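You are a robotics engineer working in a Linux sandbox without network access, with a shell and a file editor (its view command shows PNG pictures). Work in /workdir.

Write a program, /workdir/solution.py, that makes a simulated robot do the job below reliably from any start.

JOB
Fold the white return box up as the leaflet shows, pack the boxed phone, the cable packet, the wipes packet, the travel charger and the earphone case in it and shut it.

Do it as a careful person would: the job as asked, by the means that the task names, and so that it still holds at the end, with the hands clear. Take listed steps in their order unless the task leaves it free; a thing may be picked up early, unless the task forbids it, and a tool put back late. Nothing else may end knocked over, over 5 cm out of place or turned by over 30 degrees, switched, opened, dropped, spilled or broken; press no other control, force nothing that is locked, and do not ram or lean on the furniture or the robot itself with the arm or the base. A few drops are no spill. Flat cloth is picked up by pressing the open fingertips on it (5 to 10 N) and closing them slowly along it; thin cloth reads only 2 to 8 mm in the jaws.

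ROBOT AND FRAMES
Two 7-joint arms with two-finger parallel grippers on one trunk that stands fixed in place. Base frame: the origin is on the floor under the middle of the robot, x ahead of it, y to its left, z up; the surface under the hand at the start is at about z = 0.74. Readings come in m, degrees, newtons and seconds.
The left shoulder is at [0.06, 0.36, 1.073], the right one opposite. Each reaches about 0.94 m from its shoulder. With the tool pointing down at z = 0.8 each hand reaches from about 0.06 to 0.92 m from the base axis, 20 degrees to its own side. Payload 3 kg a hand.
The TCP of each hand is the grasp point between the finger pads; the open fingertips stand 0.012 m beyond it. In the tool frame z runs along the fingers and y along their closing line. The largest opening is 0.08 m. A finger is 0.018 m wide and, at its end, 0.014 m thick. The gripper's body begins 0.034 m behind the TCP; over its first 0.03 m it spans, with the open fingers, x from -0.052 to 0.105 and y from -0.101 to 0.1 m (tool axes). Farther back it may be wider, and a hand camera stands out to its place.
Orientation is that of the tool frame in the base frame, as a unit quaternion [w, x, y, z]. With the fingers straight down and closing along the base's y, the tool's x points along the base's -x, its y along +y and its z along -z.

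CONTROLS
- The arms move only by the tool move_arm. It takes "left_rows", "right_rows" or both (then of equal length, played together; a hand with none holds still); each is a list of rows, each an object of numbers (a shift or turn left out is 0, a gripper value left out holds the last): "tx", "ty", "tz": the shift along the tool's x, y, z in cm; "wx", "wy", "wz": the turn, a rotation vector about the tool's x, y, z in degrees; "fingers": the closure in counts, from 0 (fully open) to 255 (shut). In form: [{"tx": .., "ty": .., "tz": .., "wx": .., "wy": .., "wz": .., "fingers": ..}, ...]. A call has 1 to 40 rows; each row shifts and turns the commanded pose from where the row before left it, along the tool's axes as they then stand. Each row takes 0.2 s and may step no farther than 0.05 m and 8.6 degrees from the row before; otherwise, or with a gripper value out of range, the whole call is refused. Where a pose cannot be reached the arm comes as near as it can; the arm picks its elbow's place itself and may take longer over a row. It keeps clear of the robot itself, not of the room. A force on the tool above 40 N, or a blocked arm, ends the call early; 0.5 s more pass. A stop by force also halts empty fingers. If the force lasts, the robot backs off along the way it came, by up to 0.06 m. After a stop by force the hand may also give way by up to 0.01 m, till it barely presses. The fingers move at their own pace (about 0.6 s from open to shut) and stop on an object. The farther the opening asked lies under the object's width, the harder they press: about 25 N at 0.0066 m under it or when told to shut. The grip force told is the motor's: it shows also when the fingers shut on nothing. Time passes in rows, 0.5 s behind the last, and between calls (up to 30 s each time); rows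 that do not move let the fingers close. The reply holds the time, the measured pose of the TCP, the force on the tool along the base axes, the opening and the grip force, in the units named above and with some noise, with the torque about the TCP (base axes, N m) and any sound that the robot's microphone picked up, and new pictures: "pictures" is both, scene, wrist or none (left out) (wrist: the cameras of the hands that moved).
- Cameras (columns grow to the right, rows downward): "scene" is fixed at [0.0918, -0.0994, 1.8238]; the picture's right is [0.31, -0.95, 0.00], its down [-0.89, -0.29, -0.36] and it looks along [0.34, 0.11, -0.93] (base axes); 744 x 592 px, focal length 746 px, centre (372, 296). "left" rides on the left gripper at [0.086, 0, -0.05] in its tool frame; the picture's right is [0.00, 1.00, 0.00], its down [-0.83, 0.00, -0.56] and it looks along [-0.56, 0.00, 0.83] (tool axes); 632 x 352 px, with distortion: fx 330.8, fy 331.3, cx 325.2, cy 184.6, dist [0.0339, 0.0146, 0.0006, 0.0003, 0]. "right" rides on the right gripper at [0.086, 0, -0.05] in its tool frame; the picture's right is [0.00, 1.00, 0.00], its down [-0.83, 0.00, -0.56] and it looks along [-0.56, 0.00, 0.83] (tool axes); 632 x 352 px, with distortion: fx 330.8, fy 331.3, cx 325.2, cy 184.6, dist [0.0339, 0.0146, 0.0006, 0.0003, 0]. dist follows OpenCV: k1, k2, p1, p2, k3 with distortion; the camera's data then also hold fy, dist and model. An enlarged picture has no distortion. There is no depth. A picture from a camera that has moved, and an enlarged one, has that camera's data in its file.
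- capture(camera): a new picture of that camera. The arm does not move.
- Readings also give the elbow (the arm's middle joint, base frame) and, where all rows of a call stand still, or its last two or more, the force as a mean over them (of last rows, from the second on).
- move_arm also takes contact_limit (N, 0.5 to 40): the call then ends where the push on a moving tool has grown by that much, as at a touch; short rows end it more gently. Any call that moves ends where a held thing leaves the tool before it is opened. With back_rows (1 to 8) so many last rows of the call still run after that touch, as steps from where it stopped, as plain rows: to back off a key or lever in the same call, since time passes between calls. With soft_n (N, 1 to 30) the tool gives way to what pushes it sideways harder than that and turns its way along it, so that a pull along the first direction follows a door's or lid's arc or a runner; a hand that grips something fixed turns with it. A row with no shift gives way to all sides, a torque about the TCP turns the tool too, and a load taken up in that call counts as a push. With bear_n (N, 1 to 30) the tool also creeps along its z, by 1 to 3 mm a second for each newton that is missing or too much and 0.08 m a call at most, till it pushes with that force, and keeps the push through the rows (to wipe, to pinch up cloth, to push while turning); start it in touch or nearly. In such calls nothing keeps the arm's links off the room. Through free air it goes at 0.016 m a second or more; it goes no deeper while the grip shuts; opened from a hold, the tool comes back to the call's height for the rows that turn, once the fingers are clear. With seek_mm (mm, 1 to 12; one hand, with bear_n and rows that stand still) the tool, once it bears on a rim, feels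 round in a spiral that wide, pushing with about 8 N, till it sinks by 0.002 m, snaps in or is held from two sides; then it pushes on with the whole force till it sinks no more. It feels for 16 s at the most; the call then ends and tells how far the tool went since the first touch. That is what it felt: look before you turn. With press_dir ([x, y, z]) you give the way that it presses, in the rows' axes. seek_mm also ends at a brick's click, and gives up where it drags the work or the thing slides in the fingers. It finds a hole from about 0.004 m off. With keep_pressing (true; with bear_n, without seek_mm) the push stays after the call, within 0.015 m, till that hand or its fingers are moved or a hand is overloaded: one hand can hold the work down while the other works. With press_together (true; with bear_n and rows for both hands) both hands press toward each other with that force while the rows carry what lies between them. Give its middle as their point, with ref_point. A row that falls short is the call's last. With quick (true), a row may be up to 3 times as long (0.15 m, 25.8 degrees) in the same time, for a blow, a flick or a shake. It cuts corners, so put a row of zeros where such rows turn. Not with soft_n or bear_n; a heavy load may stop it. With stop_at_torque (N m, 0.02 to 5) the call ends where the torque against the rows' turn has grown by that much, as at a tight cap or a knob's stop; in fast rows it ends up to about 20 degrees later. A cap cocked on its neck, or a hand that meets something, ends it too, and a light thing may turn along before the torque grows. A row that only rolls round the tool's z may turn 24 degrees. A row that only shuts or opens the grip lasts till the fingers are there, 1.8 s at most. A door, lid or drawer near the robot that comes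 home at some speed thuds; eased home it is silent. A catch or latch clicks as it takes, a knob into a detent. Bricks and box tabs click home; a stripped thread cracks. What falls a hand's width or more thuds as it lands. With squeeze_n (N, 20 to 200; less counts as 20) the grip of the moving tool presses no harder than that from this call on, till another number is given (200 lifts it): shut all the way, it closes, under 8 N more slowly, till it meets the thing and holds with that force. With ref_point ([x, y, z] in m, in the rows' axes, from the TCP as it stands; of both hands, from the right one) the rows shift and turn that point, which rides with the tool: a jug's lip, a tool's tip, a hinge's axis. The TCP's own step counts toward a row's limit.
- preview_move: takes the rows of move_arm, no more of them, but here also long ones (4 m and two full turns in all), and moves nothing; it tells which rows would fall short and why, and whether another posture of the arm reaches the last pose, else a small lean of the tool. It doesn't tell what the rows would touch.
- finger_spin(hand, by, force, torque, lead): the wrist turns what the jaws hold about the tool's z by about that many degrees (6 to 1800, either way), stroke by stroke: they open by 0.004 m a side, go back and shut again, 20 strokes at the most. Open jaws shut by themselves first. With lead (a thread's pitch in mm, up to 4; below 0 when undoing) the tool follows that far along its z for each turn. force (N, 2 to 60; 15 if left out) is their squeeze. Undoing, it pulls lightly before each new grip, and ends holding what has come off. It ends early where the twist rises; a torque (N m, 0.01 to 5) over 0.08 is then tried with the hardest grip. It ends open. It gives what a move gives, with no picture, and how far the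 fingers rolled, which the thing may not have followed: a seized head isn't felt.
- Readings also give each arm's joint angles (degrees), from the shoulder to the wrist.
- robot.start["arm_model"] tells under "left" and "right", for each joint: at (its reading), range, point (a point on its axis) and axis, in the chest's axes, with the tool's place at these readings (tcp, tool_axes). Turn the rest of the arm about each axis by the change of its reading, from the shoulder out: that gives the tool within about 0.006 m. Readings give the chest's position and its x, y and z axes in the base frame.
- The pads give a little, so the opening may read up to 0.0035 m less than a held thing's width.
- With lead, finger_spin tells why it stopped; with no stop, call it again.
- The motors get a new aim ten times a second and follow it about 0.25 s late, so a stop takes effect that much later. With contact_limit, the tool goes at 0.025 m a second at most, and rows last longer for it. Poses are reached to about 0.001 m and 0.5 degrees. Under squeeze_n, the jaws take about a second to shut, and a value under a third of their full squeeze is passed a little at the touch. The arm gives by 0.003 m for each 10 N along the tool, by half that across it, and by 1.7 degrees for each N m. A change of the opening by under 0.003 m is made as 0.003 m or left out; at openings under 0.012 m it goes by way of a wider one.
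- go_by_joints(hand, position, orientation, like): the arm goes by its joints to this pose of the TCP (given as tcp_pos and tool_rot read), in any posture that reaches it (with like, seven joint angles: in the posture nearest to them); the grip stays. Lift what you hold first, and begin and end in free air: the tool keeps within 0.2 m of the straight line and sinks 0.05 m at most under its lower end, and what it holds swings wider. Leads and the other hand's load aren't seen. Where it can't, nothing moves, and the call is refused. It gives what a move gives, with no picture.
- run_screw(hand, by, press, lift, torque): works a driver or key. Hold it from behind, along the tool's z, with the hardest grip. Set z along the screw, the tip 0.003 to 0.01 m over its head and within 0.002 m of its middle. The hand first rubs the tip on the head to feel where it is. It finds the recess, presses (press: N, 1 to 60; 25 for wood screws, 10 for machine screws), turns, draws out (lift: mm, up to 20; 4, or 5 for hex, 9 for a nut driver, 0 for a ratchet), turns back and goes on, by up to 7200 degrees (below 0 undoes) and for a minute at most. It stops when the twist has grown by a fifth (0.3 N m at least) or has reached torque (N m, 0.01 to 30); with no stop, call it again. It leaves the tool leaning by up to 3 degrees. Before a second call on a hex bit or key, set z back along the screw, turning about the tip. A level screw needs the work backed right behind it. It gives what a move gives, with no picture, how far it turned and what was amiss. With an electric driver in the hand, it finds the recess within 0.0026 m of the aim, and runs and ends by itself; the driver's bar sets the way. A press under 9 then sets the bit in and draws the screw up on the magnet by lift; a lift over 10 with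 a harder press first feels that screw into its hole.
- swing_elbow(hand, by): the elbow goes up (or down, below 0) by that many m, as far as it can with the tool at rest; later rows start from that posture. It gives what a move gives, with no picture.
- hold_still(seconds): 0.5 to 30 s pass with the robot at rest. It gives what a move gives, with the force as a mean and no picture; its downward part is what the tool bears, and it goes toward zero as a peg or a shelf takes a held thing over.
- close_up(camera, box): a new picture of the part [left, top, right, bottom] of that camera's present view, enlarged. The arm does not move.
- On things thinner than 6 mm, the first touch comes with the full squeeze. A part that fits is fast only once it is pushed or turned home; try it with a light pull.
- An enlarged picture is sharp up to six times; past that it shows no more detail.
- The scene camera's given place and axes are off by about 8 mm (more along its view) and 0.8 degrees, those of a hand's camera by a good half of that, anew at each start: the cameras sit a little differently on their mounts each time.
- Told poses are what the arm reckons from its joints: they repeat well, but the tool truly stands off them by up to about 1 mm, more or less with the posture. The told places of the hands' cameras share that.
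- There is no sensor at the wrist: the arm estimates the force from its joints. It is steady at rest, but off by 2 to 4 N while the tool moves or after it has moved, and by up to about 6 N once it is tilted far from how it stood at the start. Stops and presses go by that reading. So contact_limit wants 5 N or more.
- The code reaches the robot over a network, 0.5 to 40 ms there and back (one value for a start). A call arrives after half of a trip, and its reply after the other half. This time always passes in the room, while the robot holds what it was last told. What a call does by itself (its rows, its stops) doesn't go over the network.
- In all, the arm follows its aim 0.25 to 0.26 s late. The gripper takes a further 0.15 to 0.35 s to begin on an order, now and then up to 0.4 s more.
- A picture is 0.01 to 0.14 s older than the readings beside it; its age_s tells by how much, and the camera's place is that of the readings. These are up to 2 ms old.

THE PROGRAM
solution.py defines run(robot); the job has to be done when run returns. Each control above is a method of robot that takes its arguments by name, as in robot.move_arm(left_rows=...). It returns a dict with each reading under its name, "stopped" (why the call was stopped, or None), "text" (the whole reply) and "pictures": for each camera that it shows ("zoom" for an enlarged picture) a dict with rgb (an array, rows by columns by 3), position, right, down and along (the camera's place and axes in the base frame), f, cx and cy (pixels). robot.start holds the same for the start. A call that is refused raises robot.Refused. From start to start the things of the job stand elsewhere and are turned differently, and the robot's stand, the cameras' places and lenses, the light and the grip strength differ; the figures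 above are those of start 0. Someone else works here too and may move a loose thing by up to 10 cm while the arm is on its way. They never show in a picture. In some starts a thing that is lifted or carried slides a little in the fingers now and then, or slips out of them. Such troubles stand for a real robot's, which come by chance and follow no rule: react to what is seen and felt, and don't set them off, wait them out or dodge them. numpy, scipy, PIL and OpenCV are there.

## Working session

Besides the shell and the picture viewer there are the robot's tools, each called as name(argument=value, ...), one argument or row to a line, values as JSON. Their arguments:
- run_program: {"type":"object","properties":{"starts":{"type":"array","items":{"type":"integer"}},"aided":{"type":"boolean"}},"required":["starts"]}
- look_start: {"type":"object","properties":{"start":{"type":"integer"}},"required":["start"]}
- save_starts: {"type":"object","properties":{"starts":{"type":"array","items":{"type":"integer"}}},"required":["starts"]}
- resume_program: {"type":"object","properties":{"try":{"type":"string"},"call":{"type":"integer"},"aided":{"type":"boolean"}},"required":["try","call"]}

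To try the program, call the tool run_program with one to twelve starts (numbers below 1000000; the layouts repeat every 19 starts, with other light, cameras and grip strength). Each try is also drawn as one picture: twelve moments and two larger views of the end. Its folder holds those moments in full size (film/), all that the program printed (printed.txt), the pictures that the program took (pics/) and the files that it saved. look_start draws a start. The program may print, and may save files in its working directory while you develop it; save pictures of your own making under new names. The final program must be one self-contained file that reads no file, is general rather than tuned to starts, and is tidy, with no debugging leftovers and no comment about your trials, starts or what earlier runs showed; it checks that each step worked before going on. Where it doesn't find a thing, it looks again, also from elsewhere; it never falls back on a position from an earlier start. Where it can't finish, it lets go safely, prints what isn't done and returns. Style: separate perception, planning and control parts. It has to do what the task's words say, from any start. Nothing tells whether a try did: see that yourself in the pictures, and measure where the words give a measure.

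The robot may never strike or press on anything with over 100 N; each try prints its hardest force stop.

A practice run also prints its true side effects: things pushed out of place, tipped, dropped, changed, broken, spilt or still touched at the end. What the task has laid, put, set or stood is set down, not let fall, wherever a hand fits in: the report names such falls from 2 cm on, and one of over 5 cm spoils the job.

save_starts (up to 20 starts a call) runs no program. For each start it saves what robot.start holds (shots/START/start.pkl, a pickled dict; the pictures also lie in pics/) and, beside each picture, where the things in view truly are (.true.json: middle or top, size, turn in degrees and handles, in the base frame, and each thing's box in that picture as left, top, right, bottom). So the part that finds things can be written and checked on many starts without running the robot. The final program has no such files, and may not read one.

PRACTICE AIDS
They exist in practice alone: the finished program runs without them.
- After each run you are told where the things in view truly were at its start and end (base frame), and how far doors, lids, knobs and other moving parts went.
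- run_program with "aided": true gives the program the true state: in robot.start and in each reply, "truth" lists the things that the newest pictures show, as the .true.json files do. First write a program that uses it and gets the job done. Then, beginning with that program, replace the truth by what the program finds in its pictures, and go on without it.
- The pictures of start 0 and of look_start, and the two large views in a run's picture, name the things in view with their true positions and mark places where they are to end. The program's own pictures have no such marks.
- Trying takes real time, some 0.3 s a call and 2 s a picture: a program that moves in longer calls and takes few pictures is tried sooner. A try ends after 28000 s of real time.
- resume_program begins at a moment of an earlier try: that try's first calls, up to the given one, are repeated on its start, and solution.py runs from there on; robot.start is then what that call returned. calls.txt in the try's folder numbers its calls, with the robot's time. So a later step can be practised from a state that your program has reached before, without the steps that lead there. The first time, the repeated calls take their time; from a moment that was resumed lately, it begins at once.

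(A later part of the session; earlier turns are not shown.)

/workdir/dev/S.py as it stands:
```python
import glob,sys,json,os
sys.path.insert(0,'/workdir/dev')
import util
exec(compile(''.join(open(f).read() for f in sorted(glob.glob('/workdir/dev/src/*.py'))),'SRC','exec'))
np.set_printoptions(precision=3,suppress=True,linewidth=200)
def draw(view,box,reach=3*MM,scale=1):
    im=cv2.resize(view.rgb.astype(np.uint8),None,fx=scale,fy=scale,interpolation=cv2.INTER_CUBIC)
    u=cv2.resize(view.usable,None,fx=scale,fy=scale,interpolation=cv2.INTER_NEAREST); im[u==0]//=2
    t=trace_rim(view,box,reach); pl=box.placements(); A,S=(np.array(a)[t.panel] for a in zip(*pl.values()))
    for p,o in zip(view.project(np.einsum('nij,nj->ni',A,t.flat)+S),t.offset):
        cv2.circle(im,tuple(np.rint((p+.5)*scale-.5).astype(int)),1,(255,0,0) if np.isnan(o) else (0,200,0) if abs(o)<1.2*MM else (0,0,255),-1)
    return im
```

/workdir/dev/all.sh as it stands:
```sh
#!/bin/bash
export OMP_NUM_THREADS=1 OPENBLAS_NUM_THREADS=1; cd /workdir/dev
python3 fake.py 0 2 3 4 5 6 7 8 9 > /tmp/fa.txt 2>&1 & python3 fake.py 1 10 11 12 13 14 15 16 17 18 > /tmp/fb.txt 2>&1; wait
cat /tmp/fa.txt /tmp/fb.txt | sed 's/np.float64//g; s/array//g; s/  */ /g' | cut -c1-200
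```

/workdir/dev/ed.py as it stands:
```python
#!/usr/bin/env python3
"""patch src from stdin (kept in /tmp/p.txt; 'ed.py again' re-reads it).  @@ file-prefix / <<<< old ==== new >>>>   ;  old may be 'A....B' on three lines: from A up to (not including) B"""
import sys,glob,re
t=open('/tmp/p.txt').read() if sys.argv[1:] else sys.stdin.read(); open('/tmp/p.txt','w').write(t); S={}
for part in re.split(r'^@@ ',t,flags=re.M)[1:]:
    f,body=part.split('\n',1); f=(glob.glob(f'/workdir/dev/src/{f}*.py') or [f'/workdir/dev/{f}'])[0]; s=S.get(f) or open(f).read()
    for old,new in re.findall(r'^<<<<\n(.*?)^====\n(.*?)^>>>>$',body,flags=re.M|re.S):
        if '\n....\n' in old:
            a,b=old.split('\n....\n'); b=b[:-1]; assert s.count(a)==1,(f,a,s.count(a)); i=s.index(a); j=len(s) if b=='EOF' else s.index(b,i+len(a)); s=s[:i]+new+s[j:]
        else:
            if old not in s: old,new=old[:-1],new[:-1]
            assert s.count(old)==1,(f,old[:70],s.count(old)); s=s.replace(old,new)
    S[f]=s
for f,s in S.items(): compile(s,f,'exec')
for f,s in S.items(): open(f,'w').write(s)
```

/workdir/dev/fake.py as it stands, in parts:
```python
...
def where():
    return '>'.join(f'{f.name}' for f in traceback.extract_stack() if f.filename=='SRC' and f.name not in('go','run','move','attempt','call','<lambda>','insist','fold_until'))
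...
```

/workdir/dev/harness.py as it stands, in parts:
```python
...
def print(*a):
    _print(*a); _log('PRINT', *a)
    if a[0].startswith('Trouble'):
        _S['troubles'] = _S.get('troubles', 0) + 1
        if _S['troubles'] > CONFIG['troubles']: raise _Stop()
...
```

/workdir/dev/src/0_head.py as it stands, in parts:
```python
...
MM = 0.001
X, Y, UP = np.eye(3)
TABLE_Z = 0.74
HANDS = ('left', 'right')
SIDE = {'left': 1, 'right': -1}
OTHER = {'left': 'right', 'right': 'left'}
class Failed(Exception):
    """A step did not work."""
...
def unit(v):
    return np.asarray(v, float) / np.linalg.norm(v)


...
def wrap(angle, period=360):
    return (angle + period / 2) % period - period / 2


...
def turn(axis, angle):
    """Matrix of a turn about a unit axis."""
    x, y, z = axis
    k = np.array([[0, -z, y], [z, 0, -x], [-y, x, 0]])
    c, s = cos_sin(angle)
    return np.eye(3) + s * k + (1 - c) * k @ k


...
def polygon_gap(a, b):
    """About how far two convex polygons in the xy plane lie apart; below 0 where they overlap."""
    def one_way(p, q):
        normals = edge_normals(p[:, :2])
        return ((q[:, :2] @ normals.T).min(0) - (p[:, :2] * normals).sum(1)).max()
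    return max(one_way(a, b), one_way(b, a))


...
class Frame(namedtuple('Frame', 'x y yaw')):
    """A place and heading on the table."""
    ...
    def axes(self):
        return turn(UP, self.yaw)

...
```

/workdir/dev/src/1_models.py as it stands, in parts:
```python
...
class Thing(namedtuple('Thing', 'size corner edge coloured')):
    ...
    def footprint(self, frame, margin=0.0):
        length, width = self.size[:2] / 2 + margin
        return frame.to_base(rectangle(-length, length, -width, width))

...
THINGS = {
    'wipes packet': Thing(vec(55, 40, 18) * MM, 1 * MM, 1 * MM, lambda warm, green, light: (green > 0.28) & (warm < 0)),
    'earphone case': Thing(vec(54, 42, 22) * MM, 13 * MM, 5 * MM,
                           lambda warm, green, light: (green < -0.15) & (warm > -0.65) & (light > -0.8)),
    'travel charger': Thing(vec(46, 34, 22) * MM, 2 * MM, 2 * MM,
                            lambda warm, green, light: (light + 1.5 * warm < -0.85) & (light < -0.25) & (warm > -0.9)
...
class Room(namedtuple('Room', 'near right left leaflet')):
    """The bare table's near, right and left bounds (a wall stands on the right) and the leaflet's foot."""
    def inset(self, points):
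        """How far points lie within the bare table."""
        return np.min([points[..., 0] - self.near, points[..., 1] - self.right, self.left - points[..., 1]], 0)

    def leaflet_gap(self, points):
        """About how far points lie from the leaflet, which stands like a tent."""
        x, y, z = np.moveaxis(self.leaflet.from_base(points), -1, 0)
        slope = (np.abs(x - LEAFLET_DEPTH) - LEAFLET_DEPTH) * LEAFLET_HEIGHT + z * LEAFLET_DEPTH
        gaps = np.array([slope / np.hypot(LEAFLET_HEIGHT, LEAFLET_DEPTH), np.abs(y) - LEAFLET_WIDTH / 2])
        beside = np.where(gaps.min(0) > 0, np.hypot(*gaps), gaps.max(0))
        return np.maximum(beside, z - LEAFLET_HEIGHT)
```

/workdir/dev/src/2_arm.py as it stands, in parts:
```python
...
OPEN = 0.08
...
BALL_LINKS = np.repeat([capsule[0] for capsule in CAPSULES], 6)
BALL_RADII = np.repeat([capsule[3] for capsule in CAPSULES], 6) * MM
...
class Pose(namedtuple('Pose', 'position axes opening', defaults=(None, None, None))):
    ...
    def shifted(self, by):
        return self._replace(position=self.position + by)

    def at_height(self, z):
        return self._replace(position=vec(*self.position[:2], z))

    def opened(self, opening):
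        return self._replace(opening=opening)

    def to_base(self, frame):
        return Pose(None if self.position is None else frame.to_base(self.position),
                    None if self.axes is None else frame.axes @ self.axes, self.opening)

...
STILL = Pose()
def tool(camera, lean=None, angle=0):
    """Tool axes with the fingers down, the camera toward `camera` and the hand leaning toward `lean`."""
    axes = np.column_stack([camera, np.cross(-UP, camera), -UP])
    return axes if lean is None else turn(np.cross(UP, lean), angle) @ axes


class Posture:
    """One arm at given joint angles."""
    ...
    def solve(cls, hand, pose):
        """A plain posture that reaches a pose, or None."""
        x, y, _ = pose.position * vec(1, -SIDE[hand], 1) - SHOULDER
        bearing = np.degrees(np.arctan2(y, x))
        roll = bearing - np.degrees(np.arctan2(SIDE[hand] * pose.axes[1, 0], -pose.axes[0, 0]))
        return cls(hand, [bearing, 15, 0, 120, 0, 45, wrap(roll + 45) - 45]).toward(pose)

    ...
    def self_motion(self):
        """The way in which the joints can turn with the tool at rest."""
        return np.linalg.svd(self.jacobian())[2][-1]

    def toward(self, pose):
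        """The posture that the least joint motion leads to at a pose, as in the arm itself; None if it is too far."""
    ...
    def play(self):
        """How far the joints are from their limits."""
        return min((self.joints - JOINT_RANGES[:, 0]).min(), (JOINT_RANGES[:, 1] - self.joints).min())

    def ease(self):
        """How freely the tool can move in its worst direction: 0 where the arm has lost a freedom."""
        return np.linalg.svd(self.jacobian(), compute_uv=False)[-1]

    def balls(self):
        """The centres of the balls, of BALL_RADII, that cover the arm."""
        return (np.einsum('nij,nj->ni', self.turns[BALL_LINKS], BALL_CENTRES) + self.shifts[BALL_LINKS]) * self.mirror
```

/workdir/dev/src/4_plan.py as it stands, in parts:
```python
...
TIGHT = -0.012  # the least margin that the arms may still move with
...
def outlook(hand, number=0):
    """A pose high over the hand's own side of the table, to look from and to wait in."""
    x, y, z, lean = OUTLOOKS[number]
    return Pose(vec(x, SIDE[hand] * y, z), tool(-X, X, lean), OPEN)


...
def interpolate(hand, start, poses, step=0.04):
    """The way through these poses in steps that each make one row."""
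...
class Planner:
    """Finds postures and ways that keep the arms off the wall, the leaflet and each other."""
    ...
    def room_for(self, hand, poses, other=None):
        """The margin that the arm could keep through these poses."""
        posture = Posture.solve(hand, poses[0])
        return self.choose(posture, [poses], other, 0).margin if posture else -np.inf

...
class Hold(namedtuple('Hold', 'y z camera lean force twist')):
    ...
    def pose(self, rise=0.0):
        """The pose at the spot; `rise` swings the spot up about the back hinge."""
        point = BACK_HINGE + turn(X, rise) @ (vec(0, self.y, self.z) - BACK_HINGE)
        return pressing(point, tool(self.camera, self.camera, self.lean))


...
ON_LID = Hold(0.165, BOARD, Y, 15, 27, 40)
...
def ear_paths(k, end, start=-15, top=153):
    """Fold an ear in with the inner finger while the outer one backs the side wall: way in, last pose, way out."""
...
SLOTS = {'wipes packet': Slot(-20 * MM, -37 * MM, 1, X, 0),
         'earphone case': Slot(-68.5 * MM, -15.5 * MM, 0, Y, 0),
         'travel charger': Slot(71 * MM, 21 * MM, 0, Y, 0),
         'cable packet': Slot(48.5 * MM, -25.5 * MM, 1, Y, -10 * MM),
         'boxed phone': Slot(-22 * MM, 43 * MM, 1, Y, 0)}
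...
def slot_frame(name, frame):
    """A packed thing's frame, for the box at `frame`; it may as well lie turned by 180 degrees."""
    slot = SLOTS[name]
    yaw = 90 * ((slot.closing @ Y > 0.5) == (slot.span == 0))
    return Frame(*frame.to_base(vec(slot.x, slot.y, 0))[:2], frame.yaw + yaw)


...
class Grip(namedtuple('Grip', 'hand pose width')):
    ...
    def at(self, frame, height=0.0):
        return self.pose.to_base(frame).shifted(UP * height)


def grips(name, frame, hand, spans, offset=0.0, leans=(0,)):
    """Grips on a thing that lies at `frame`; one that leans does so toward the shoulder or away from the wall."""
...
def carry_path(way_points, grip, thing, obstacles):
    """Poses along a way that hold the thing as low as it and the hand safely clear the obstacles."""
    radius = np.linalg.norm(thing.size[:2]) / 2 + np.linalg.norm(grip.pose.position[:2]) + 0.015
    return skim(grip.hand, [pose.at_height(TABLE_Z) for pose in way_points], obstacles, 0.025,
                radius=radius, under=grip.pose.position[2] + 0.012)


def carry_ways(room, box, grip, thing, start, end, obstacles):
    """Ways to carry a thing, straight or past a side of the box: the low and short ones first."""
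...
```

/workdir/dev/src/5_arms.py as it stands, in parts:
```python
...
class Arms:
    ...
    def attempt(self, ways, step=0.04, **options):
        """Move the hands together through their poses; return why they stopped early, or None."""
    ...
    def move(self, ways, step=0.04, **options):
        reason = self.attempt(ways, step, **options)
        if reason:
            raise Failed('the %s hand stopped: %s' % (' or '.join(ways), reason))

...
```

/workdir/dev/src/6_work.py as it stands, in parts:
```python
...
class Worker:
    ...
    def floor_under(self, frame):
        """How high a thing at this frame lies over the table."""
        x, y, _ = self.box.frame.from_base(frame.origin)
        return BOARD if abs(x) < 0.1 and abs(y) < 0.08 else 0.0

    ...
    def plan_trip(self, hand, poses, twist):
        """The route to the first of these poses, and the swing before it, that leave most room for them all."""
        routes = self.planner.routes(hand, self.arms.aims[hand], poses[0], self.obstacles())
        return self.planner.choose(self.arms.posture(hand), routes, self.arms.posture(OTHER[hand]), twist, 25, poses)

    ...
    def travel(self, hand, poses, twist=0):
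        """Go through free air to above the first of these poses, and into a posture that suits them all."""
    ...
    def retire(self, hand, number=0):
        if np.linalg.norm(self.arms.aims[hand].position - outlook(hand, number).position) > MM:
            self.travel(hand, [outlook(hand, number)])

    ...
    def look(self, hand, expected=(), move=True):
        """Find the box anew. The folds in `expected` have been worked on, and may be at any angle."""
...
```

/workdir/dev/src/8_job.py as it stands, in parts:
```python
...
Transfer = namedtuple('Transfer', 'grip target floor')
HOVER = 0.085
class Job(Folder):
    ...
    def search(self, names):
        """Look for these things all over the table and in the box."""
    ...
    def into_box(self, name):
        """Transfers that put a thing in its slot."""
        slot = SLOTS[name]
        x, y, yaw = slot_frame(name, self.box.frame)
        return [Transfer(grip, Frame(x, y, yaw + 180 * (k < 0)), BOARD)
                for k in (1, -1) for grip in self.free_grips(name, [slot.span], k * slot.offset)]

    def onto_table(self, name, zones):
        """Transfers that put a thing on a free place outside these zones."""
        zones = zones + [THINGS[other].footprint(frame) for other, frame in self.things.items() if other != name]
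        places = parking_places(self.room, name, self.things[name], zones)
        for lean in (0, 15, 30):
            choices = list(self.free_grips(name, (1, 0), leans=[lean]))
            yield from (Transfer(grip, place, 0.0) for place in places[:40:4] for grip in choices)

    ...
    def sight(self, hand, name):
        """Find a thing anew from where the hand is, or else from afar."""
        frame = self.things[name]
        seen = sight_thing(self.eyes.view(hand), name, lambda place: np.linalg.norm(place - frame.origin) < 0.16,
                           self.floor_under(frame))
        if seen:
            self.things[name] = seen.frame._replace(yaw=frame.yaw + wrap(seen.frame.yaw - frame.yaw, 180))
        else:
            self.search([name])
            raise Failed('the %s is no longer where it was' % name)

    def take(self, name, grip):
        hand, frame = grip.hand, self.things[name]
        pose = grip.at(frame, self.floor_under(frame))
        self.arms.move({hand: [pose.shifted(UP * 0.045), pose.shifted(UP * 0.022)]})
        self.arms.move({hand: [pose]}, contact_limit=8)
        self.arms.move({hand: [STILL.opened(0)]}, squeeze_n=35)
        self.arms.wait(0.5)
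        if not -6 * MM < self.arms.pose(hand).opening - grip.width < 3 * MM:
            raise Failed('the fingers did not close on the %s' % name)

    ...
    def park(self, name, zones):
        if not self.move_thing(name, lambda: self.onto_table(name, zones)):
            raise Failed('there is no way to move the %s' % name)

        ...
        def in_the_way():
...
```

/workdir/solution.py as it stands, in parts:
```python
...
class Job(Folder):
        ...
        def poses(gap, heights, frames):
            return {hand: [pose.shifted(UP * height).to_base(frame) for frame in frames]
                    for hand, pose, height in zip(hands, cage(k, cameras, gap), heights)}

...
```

```bash
cd /workdir/dev; ./ed.py <<'EOP'
@@ 6
<<<<
        def take(trip):
====
        def fly(trip):
>>>>
<<<<
            take(self.plan_trip(
====
            fly(self.plan_trip(
>>>>
<<<<
        take(trip)
====
        fly(trip)
>>>>
@@ 4
<<<<
one that leans does so toward the shoulder or away from the wall."""
====
one that leans does so to or from the shoulder, or from the wall."""
>>>>
<<<<
across * np.sign(across @ home), Y @ frame.axes] if lean
====
across * np.sign(across @ home), -unit(home), Y @ frame.axes] if lean
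>>>>
<<<<
def parking_places(
....
EOF
====
def parking_places(room, name, frame, zones):
    """Free places for a thing, clear of these polygons and unlike each other; the near and handy ones come first."""
    def cost(place):
        return (np.hypot(place.x - frame.x, place.y - frame.y) + abs(place.yaw - frame.yaw) / 1500
                + 2 * max(0, place.x - 0.66) + 2 * max(0, 0.42 - place.x) + 2 * max(0, room.right + 0.2 - place.y))

    yaws = [frame.yaw] + [frame.yaw + wrap(yaw - frame.yaw, 180) for yaw in (0, 90)]
    grid = itertools.product(np.arange(room.near, 0.8, 0.015), np.arange(room.right + 0.13, room.left, 0.015), yaws)
    given = []
    for place in sorted((Frame(*values) for values in grid), key=cost):
        corners = THINGS[name].footprint(place)
        if (room.inset(corners).min() > 0.015 and room.leaflet_gap(corners).min() > 0.06
                and all(polygon_gap(corners, zone) > 0.042 for zone in zones)
                and all(np.hypot(p.x - place.x, p.y - place.y) > 0.05 or p.yaw != place.yaw for p in given)):
            given.append(place)
            yield place
>>>>
@@ 8
<<<<
    def carry_way(
....
    def free_grips(
====
    def has_room(self, hand, poses, least=0.0):
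        """Whether the arm can go through these poses while the other one waits."""
        return self.planner.room_for(hand, poses, Posture.solve(OTHER[hand], outlook(OTHER[hand]))) >= least

    def carry_way(self, name, transfer, least):
        """The poses that carry a thing to above its target with the `least` margin for the arm, or None."""
        grip, source, obstacles = transfer.grip, self.things[name], self.obstacles(name)
        start, end = grip.at(source, self.floor_under(source)), grip.at(transfer.target, transfer.floor)
        if self.has_room(grip.hand, [start], least) and self.has_room(grip.hand, [end], least):
            for path in carry_ways(self.room, self.box, grip, THINGS[name], start, end, obstacles):
                if self.has_room(grip.hand, [start.shifted(UP * HOVER), start, *path, end], least):
                    return path
        return None

>>>>
<<<<
        zones = zones + [THINGS[other]
....
    def sight(
====
        def handy(place):
            hand = 'left' if place.y > 0 else 'right'
            return any(self.has_room(hand, [grip.at(place)]) for grip in grips(name, place, hand, [SLOTS[name].span]))

        frame = self.things[name]
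        zones = zones + [THINGS[other].footprint(place) for other, place in self.things.items() if other != name]
        places = list(itertools.islice(filter(handy, parking_places(self.room, name, frame, zones)), 8))
        choices = [grip for grip in self.free_grips(name, (1, 0), leans=(0, 15, 30))
                   if self.has_room(grip.hand, [grip.at(frame, self.floor_under(frame))], TIGHT / 2)]
        return [Transfer(grip, place, 0.0) for grip in choices for place in places]

    def move_thing(self, name, transfers):
        """Go for a thing and, unless it has been moved, make the first workable transfer; tell whether there is one."""
        options = ((transfer, self.carry_way(name, transfer, least)) for least in (0, TIGHT / 2) for transfer in transfers)
        transfer, path = next((option for option in options if option[1]), (None, None))
        if not transfer:
            return False
        grip, source = transfer.grip, self.things[name]
        start = grip.at(source, self.floor_under(source))
        self.retire(OTHER[grip.hand])
        self.travel(grip.hand, [start.shifted(UP * HOVER), start, *path, grip.at(transfer.target, transfer.floor)])
        self.arms.move({grip.hand: [start.shifted(UP * HOVER)]})
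        self.sight(grip.hand, name)
        if (np.linalg.norm(self.things[name].origin - source.origin) < 0.015
                and abs(wrap(self.things[name].yaw - source.yaw)) < 10):
            self.take(name, grip)
            self.put(name, transfer, path)
        return True

>>>>
<<<<
            self.search([name])
            raise Failed('the %s is no longer where it was' % name)
====
            self.search([name])
>>>>
<<<<
        if not -6 * MM < self.arms.pose(hand).opening - grip.width < 3 * MM:
....
    def pack(
====
        if not self.holds(grip):
            raise Failed('the fingers did not close on the %s' % name)

    def holds(self, grip):
        return -6 * MM < self.arms.pose(grip.hand).opening - grip.width < 3 * MM

    def put(self, name, transfer, path):
        """Carry the held thing along a path and set it down; if that fails, set it back where it was."""
        grip, hand = transfer.grip, transfer.grip.hand
        start, target = self.arms.aims[hand], transfer.target
        try:
            self.arms.move({hand: [start.at_height(path[0].position[2]), *path[1:]]})
            if transfer.floor:
                self.look(hand, move=False)
                x, y, yaw = slot_frame(name, self.box.frame)
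                target = Frame(x, y, target.yaw + wrap(yaw - target.yaw, 180))
            self.set_down(name, grip, target)
        except Failed:
            if self.holds(grip):
                self.arms.move({hand: carry_path([self.arms.aims[hand], start], grip, THINGS[name], self.obstacles(name))})
                self.set_down(name, grip, self.things[name])
            raise
        self.arms.move({hand: [self.arms.aims[hand].shifted(UP * HOVER), STILL.opened(OPEN)]})
        self.sight(hand, name)

    def set_down(self, name, grip, place):
        hand, end = grip.hand, grip.at(place, self.floor_under(place)).opened(None)
        self.arms.move({hand: [end.at_height(self.arms.aims[hand].position[2])]})
        self.arms.attempt({hand: [end.shifted(-UP * MM)]}, contact_limit=8)
        if not self.holds(grip) or self.arms.pose(hand).position[2] > end.position[2] + 0.03:
            raise Failed('the %s did not come down' % name)
        self.arms.move({hand: [STILL.opened(grip.width + 6 * MM), STILL]})
        self.things[name] = place

    def park(self, name, zones):
        """Put a thing aside, outside these zones; or first its neighbour, if that leaves the fingers no room."""
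        def gap(other):
            return polygon_gap(THINGS[name].footprint(self.things[name]), THINGS[other].footprint(self.things[other]))

        neighbours = [other for other in self.things if other != name and other not in self.packed and gap(other) < 0.04]
        if not any(self.move_thing(one, self.onto_table(one, zones)) for one in [name, *sorted(neighbours, key=gap)]):
            raise Failed('there is no way to move the %s' % name)

>>>>
<<<<
self.move_thing(name, lambda: self.into_box(name))
====
self.move_thing(name, self.into_box(name))
>>>>
<<<<
action, done, 5)
====
action, done, 8)
>>>>
<<<<
lambda: not in_the_way(), 9)
====
lambda: not in_the_way(), 12)
>>>>
<<<<
        for hand in sorted(HANDS, key=lambda hand: -SIDE[hand] * frame.y):
            for grip in grips(name, frame, hand, spans, offset, leans):
====
        for hand in sorted(HANDS, key=lambda hand: -SIDE[hand] * frame.y)[:1 if abs(frame.y) > 0.3 else 2]:
            for grip in grips(name, frame, hand, spans, offset, leans):
>>>>
@@ fake.py
<<<<
    def put(s,name,tr):
====
    def put(s,name,tr,p):
>>>>
<<<<
        real(s,name,tr)
====
        real(s,name,tr,p)
>>>>
EOP
timeout 578 ./all.sh > /tmp/all.txt; sed 's/ park/ P/; s/ packet//; s/boxed //; s/travel //; s/ case//; s/ lean / L/' /tmp/all.txt | cut -c1-150
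```

```text
START 0 [ 0.286 -0.57 0.47 ] [0.67 0.06 0. ] box [0.46 0.03] 163.0 work [ 0.418 0.035 180. ]
 P wipes right [ 0.6 -0.19 23. ] -> [ 0.65 -0.24 23. ] L0
 P cable right [ 0.34 0.26 105. ] -> [ 0.54 0.33 90. ] L30
 61 place_blank>shift_blank>retire>travel>fly {'right wall': -0.025}
 62 place_blank>shift_blank>retire>travel>get_ready>swing {'right wall': -0.025}
 73 place_blank>shift_blank>slide {'left play': 1.752}
 74 place_blank>shift_blank>watch>approach>travel>fly {'left play': 1.715}
 slow lay the flat box between the hands 24
 tight -9 left fold_sides>lift>action>approach>travel>fly
 94 fold_sides>lift>action>approach>travel>fly {'left play': 3.609}
 tight -30 left fold_sides>lift>action>look>watch>approach>travel>fly
 FAILED fold the sides up ('Trouble folding the side: the left arm has no room there.', 'fold_sides>lift') 
 end t=148 calls=101 pics=25 cpu=26
START 2 [ 0.386 -0.582 0.526] [0.84 0.03 7. ] box [ 0.57 -0.01] 4.0 work [ 0.572 -0.035 0. ]
 P wipes right [ 0.61 -0.27 -14. ] -> [ 0.61 -0.3 -14. ] L0
 tight -7 right fold_ears>action>approach>travel>fly
 end t=752 calls=472 pics=74 cpu=16
START 3 [ 0.402 -0.594 0.41 ] [0.88 0.01 2. ] box [0.66 0.03] -175.0 work [ 0.588 0.035 -180. ]
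 P charger right [ 0.5 -0.3 -125. ] -> [ 0.48 -0.36 -125. ] L0
 P cable left [ 0.44 0.12 137. ] -> [ 0.6 0.32 137. ] L0
 135 fold_ears>action>approach>travel>fly {'left play': -7.463}
 end t=757 calls=484 pics=76 cpu=16
START 4 [ 0.322 -0.57 0.448] [ 0.72 0.08 -6. ] box [ 0.53 -0.01] -171.0 work [ 0.454 0.035 -180. ]
 P earphone right [ 0.42 -0.36 107. ] -> [ 0.43 -0.41 107. ] L15
 P phone left [ 0.47 0.27 -12. ] -> [0.47 0.31 0. ] L0
 tight -5 left fold_sides>lift>action>approach>travel>fly
 tight -25 left fold_sides>lift>action>look>watch>approach>travel>fly
 FAILED fold the sides up ('Trouble folding the side: the left arm has no room there.', 'fold_sides>lift') 
 end t=147 calls=102 pics=25 cpu=8
START 5 [ 0.458 -0.602 0.522] [ 0.95 -0.07 2. ] box [ 0.61 -0.05] 20.0 work [ 0.59 -0.035 0. ]
 FAILED pack the cable ('Trouble packing the cable packet: there is no way to move the cable packet.', 'pack') 
 end t=594 calls=381 pics=62 cpu=13
START 6 [ 0.394 -0.59 0.346] [ 0.84 -0.05 -8. ] box [ 0.57 -0.01] -168.0 work [ 0.58 0.035 -180. ]
 P phone left [ 0.65 0.32 -126. ] -> [ 0.78 0.29 -180. ] L0
 tight -4 left fold_ears>action>approach>travel>fly
 end t=737 calls=467 pics=74 cpu=16
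START 7 [ 0.386 -0.682 0.426] [ 0.84 -0.01 -5. ] box [ 0.62 -0.1 ] 163.0 work [ 0.572 0.035 180. ]
 P cable left [ 0.71 0.26 173. ] -> [ 0.66 0.3 173. ] L0
 P phone left [ 0.52 0.27 -48. ] -> [0.51 0.3 0. ] L0
 tight -7 left fold_ears>action>approach>travel>fly
 end t=782 calls=489 pics=76 cpu=17
START 8 [ 0.278 -0.57 0.498] [ 0.76 -0.09 -1. ] box [ 0.5 -0.01] 177.0 work [ 0.521 0.035 180. ]
 P cable right [ 0.37 0.25 -161. ] -> [ 0.43 0.3 -180. ] L0
 tight -13 left fold_ears>action>approach>travel>fly
 FAILED fold the front ears in ('Trouble folding the ear: the left arm has no room there.', 'fold_ears') 
 end t=178 calls=120 pics=29 cpu=13
START 9 [ 0.278 -0.67 0.45 ] [ 0.75 -0.15 4. ] box [ 0.5 -0.01] -157.0 work [ 0.503 0.035 -180. ]
 P cable left [ 0.72 0.13 174. ] -> [ 0.65 0.29 174. ] L0
 tight -14 left fold_ears>action>approach>travel>fly
 FAILED fold the front ears in ('Trouble folding the ear: the left arm has no room there.', 'fold_ears') 
 end t=194 calls=126 pics=29 cpu=6
START 1 [ 0.33 -0.68 0.454] [ 0.8 -0.05 0. ] box [ 0.53 -0.16] -173.0 work [ 0.531 0.035 -180. ]
 P cable left [ 0.66 0.11 -147. ] -> [ 0.48 0.29 -180. ] L0
 P phone left [ 0.62 0.26 107. ] -> [ 0.62 0.35 107. ] L0
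 tight -12 left fold_ears>action>approach>travel>fly
 FAILED fold the front ears in ('Trouble folding the ear: the left arm has no room there.', 'fold_ears') 
 end t=196 calls=134 pics=31 cpu=7
START 10 [ 0.386 -0.582 0.526] [0.85 0.01 0. ] box [0.55 0. ] 167.0 work [ 0.572 0.035 180. ]
 P charger right [ 0.76 -0.11 34. ] -> [ 0.78 -0.26 34. ] L0
 tight -7 left fold_ears>action>approach>travel>fly
 end t=776 calls=479 pics=74 cpu=16
START 11 [ 0.438 -0.686 0.422] [ 0.88 -0.18 -3. ] box [ 0.62 -0.08] -176.0 work [ 0.609 0.035 -180. ]
 P cable left [ 0.65 0.29 -129. ] -> [ 0.65 0.33 -129. ] L0
 P phone left [ 0.53 0.26 130. ] -> [ 0.77 0.33 90. ] L0
 tight -4 right fold_ears>action>approach>travel>fly
 tight -4 right fold_ears>action>approach>travel
 end t=763 calls=484 pics=76 cpu=17
START 12 [ 0.282 -0.57 0.394] [ 0.74 -0.13 -8. ] box [ 0.52 -0.16] 159.0 work [ 0.507 0.035 180. ]
 P cable left [ 0.63 0.16 -21. ] -> [ 0.66 0.28 -21. ] L0
 tight -6 left k>shift_blank>make_room>park><genexpr>>move_thing>travel>fly
 tight -6 left blank>shift_blank>make_room>park><genexpr>>move_thing>travel
 P phone left [ 0.39 0.22 -41. ] -> [0.78 0.18 0. ] L0
 FAILED lay the flat box between the hands ('Trouble moving the flat box: the hands have no room to move the box.', 'place_blank') 
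 end t=82 calls=61 pics=19 cpu=11
START 13 [ 0.338 -0.682 0.426] [ 0.77 -0.03 -7. ] box [ 0.56 -0.04] 166.0 work [ 0.521 0.035 180. ]
 P cable left [ 0.64 0.2 -168. ] -> [ 0.64 0.3 -168. ] L0
 tight -13 left fold_ears>action>approach>travel>fly
 FAILED fold the front ears in ('Trouble folding the ear: the left arm has no room there.', 'fold_ears') 
 end t=174 calls=119 pics=29 cpu=5
START 14 [ 0.298 -0.57 0.494] [ 0.75 -0.04 -4. ] box [ 0.55 -0.05] 170.0 work [ 0.502 0.035 180. ]
 P cable left [ 0.58 0.28 -122. ] -> [ 0.58 0.33 -122. ] L0
 tight -13 left fold_ears>action>approach>travel>fly
 FAILED fold the front ears in ('Trouble folding the ear: the left arm has no room there.', 'fold_ears') 
 end t=181 calls=122 pics=29 cpu=5
START 15 [ 0.334 -0.57 0.478] [ 0.74 0.04 -11. ] box [ 0.5 -0.05] 148.0 work [ 0.466 0.035 180. ]
 P phone left [ 0.42 0.32 82. ] -> [ 0.48 0.34 90. ] L15
 66 place_blank>shift_blank>slide {'left play': -19.962}
 67 place_blank>shift_blank>watch>approach>travel>fly>get_ready>swing {'left play': -19.962}
 68 place_blank>shift_blank>watch>approach>travel>fly>get_ready>swing {'left play': -8.749}
 69 place_blank>shift_blank>watch>approach>travel>fly>get_ready>swing {'left play': -16.684}
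 70 place_blank>shift_blank>watch>approach>travel>fly {'left play': -17.909}
 71 place_blank>shift_blank>watch>approach>travel>get_ready>swing {'left play': -16.733}
 72 place_blank>shift_blank>watch>approach>travel>get_ready>swing {'left play': -9.472}
 73 place_blank>shift_blank>watch>approach>travel>get_ready>swing {'left play': -3.11}
 74 place_blank>shift_blank>watch>approach>travel>get_ready>swing {'left play': 0.765}
 tight -4 left fold_sides>lift>action>approach>travel>fly
 tight -11 left fold_ears>action>approach>travel>fly
 142 fold_ears>action>approach>travel>fly {'left play': 2.622}
 tight -12 left fold_ears>action>approach>travel
 143 fold_ears>action>approach>travel>get_ready>swing {'left play': 3.786}
 tight -11 right fold_ears>action>approach>travel>fly
 tight -10 right fold_ears>action>approach>travel
 tight -10 right fold_lid_rims>lift>action>approach>travel>fly
 tight -10 right fold_lid_rims>lift>action>approach>travel
 tight -8 right fold_lid_rims>bend>action>approach>travel>fly
 tight -8 right fold_lid_rims>bend>action>approach>travel
 tight -5 right pack>action>move_thing>travel>fly
 tight -5 right pack>action>move_thing>travel
 end t=792 calls=489 pics=74 cpu=20
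START 16 [ 0.394 -0.646 0.478] [ 0.85 -0.03 -8. ] box [ 0.66 -0.03] 167.0 work [ 0.58 0.035 180. ]
 tight -30 right k>shift_blank>make_room>park><genexpr>>move_thing>travel>fly
 FAILED lay the flat box between the hands ('Trouble making room: the right arm has no room there.', 'place_blank>shift_blank>make_room') 
 end t=46 calls=33 pics=16 cpu=4
START 17 [ 0.374 -0.638 0.482] [ 0.77 -0.15 -4. ] box [0.54 0. ] -176.0 work [ 0.506 0.035 -180. ]
 P phone left [0.68 0.25 8. ] -> [0.66 0.3 0. ] L0
 tight -13 left fold_ears>action>approach>travel>fly
 FAILED fold the front ears in ('Trouble folding the ear: the left arm has no room there.', 'fold_ears') 
 end t=186 calls=123 pics=29 cpu=6
START 18 [ 0.45 -0.646 0.382] [ 0.9 -0.14 0. ] box [ 0.61 -0.04] 168.0 work [ 0.582 0.035 180. ]
 P phone left [ 0.65 0.28 -143. ] -> [ 0.65 0.31 -180. ] L0
 228 fold_ears>action>approach>travel>fly {'right play': -8.619}
 P charger right [ 0.85 -0.16 -59. ] -> [ 0.66 -0.38 -59. ] L15
 FAILED pack the cable ('Trouble packing the cable packet: there is no way to move the cable packet.', 'pack') 
 end t=636 calls=411 pics=66 cpu=16
```

```bash
cd /workdir/dev; cat > t_ear.py <<'E'
from S import *
room=Room(.28,-.58,.5,Frame(.95,0,0)); pl=Planner(room)
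def manifold(hand,pose):
    P=Posture.solve(hand,pose); out=[P]
    for sign in(1,-1):
        c=P; on=sign*P.self_motion()
        for i in range(22):
            m=c.self_motion(); on=m*np.sign(m@on); c=Posture(hand,c.joints+10*on).toward(pose)
            if c is None or c.play()<0: break
            out.append(c)
    return out
def best(hand,poses,other):
    rows=interpolate(hand,poses[0],poses,.015); res=[]
    for P in manifold(hand,poses[0]):
        q0=P.joints; e=p=o=9e9
        for r in rows:
            P=P.toward(r)
            if P is None: e=0; break
            e=min(e,P.ease()); p=min(p,P.play())
            g=np.linalg.norm(P.balls()[:,None]-other.balls(),axis=2)-BALL_RADII[:,None]-BALL_RADII; o=min(o,(g-np.where(np.outer(BALL_LINKS==6,BALL_LINKS==6),.01,.024)).min())
        res.append((min((e-.06)*.4,(p-8)*.002,o),e,p,o,q0))
    r=max(res,key=lambda r:r[0]); return '%5.1f e%.3f p%2.0f t%3.0f'%(r[0]*1000,r[1],r[2],r[4][2])
if __name__=='__main__':
  for x in(.42,.46,.5,.55):
    fr=Frame(x,.035,180); other=Posture.solve('right',ON_LID.pose().to_base(fr))
    for lean,ylean in((11,0),(6,0),(0,0),(11,12),(11,-12),(6,-12),(6,12)):
        way=ear_paths(1,-1)[0]; new=[]
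        for p in way:
            f=np.degrees(np.arcsin(-p.axes[0,2]))/11
            new.append(p._replace(axes=turn(np.cross(UP,-Y),ylean*f)@tool(-Y,X,lean*f)))
        way=[p.to_base(fr) for p in new]
        print(x,lean,ylean,best('left',[way[0].at_height(TABLE_Z+.11)]+way,other),'| low',best('left',[way[0].at_height(TABLE_Z+.075)]+way[1:],other))
E
python3 t_ear.py
```

```text
0.42 11 0 -23.9 e0.012 p-4 t 11 | low -13.4 e0.027 p 6 t -3
0.42 6 0 -22.7 e0.015 p-3 t  3 | low -15.3 e0.022 p 3 t-61
0.42 0 0 -18.3 e0.014 p-1 t  0 | low -18.2 e0.015 p-0 t -0
0.42 11 12 -34.8 e0.034 p-9 t-11 | low -29.3 e0.041 p-7 t-14
0.42 11 -12  -6.5 e0.045 p 5 t-53 | low  -5.6 e0.046 p 6 t-63
0.42 6 -12  -6.0 e0.045 p 5 t-47 | low  -5.2 e0.047 p 6 t-43
0.42 6 12 -237.1 e0.013 p-111 t-21 | low -23.1 e0.012 p-4 t-54
0.46 11 0 -13.7 e0.026 p 5 t-70 | low  -5.9 e0.118 p 5 t 79
0.46 6 0 -15.1 e0.022 p 4 t-38 | low  -5.8 e0.051 p 5 t 79
0.46 0 0 -12.8 e0.028 p 4 t  0 | low  -5.3 e0.053 p 5 t 79
0.46 11 12 -24.1 e0.015 p-4 t-30 | low -18.8 e0.046 p-1 t -9
0.46 11 -12  -2.8 e0.053 p 7 t  8 | low  -2.9 e0.053 p10 t 11
0.46 6 -12  -2.8 e0.053 p 7 t 14 | low  -2.8 e0.053 p10 t 12
0.46 6 12 -15.2 e0.022 p 4 t  4 | low  -3.1 e0.112 p 6 t-77
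0.5 11 0 -13.5 e0.026 p 9 t-52 | low   2.1 e0.065 p10 t 74
0.5 6 0 -13.5 e0.026 p 8 t-13 | low   3.2 e0.068 p11 t-73
0.5 0 0  -7.3 e0.042 p10 t  0 | low   2.9 e0.074 p 9 t-75
0.5 11 12 -16.7 e0.018 p11 t  5 | low  -8.9 e0.038 p 4 t 49
0.5 11 -12  -0.9 e0.058 p12 t 13 | low   1.1 e0.065 p 9 t 75
0.5 6 -12   0.0 e0.060 p13 t 19 | low   5.9 e0.075 p12 t-72
0.5 6 12 -13.2 e0.027 p10 t 68 | low   2.3 e0.068 p 9 t-75
0.55 11 0  -7.3 e0.042 p 7 t-77 | low   8.3 e0.089 p12 t 72
0.55 6 0  -8.1 e0.047 p 4 t-80 | low  10.2 e0.089 p13 t 71
0.55 0 0  -0.6 e0.059 p18 t -0 | low  10.3 e0.086 p16 t 68
0.55 11 12  -7.1 e0.042 p 7 t-77 | low  -7.2 e0.042 p12 t 44
0.55 11 -12   2.0 e0.065 p19 t 23 | low  12.1 e0.092 p14 t 70
0.55 6 -12   3.9 e0.070 p20 t 31 | low  12.0 e0.097 p14 t 70
0.55 6 12  -8.1 e0.040 p 4 t-80 | low   3.5 e0.069 p20 t-64
```

```bash
cd /workdir/dev; wc -l src/*
```

```text
  108 src/0_head.py
  151 src/1_models.py
  135 src/2_arm.py
  390 src/3_see.py
  466 src/4_plan.py
   80 src/5_arms.py
  210 src/6_work.py
  183 src/7_fold.py
  306 src/8_job.py
 2029 total
```

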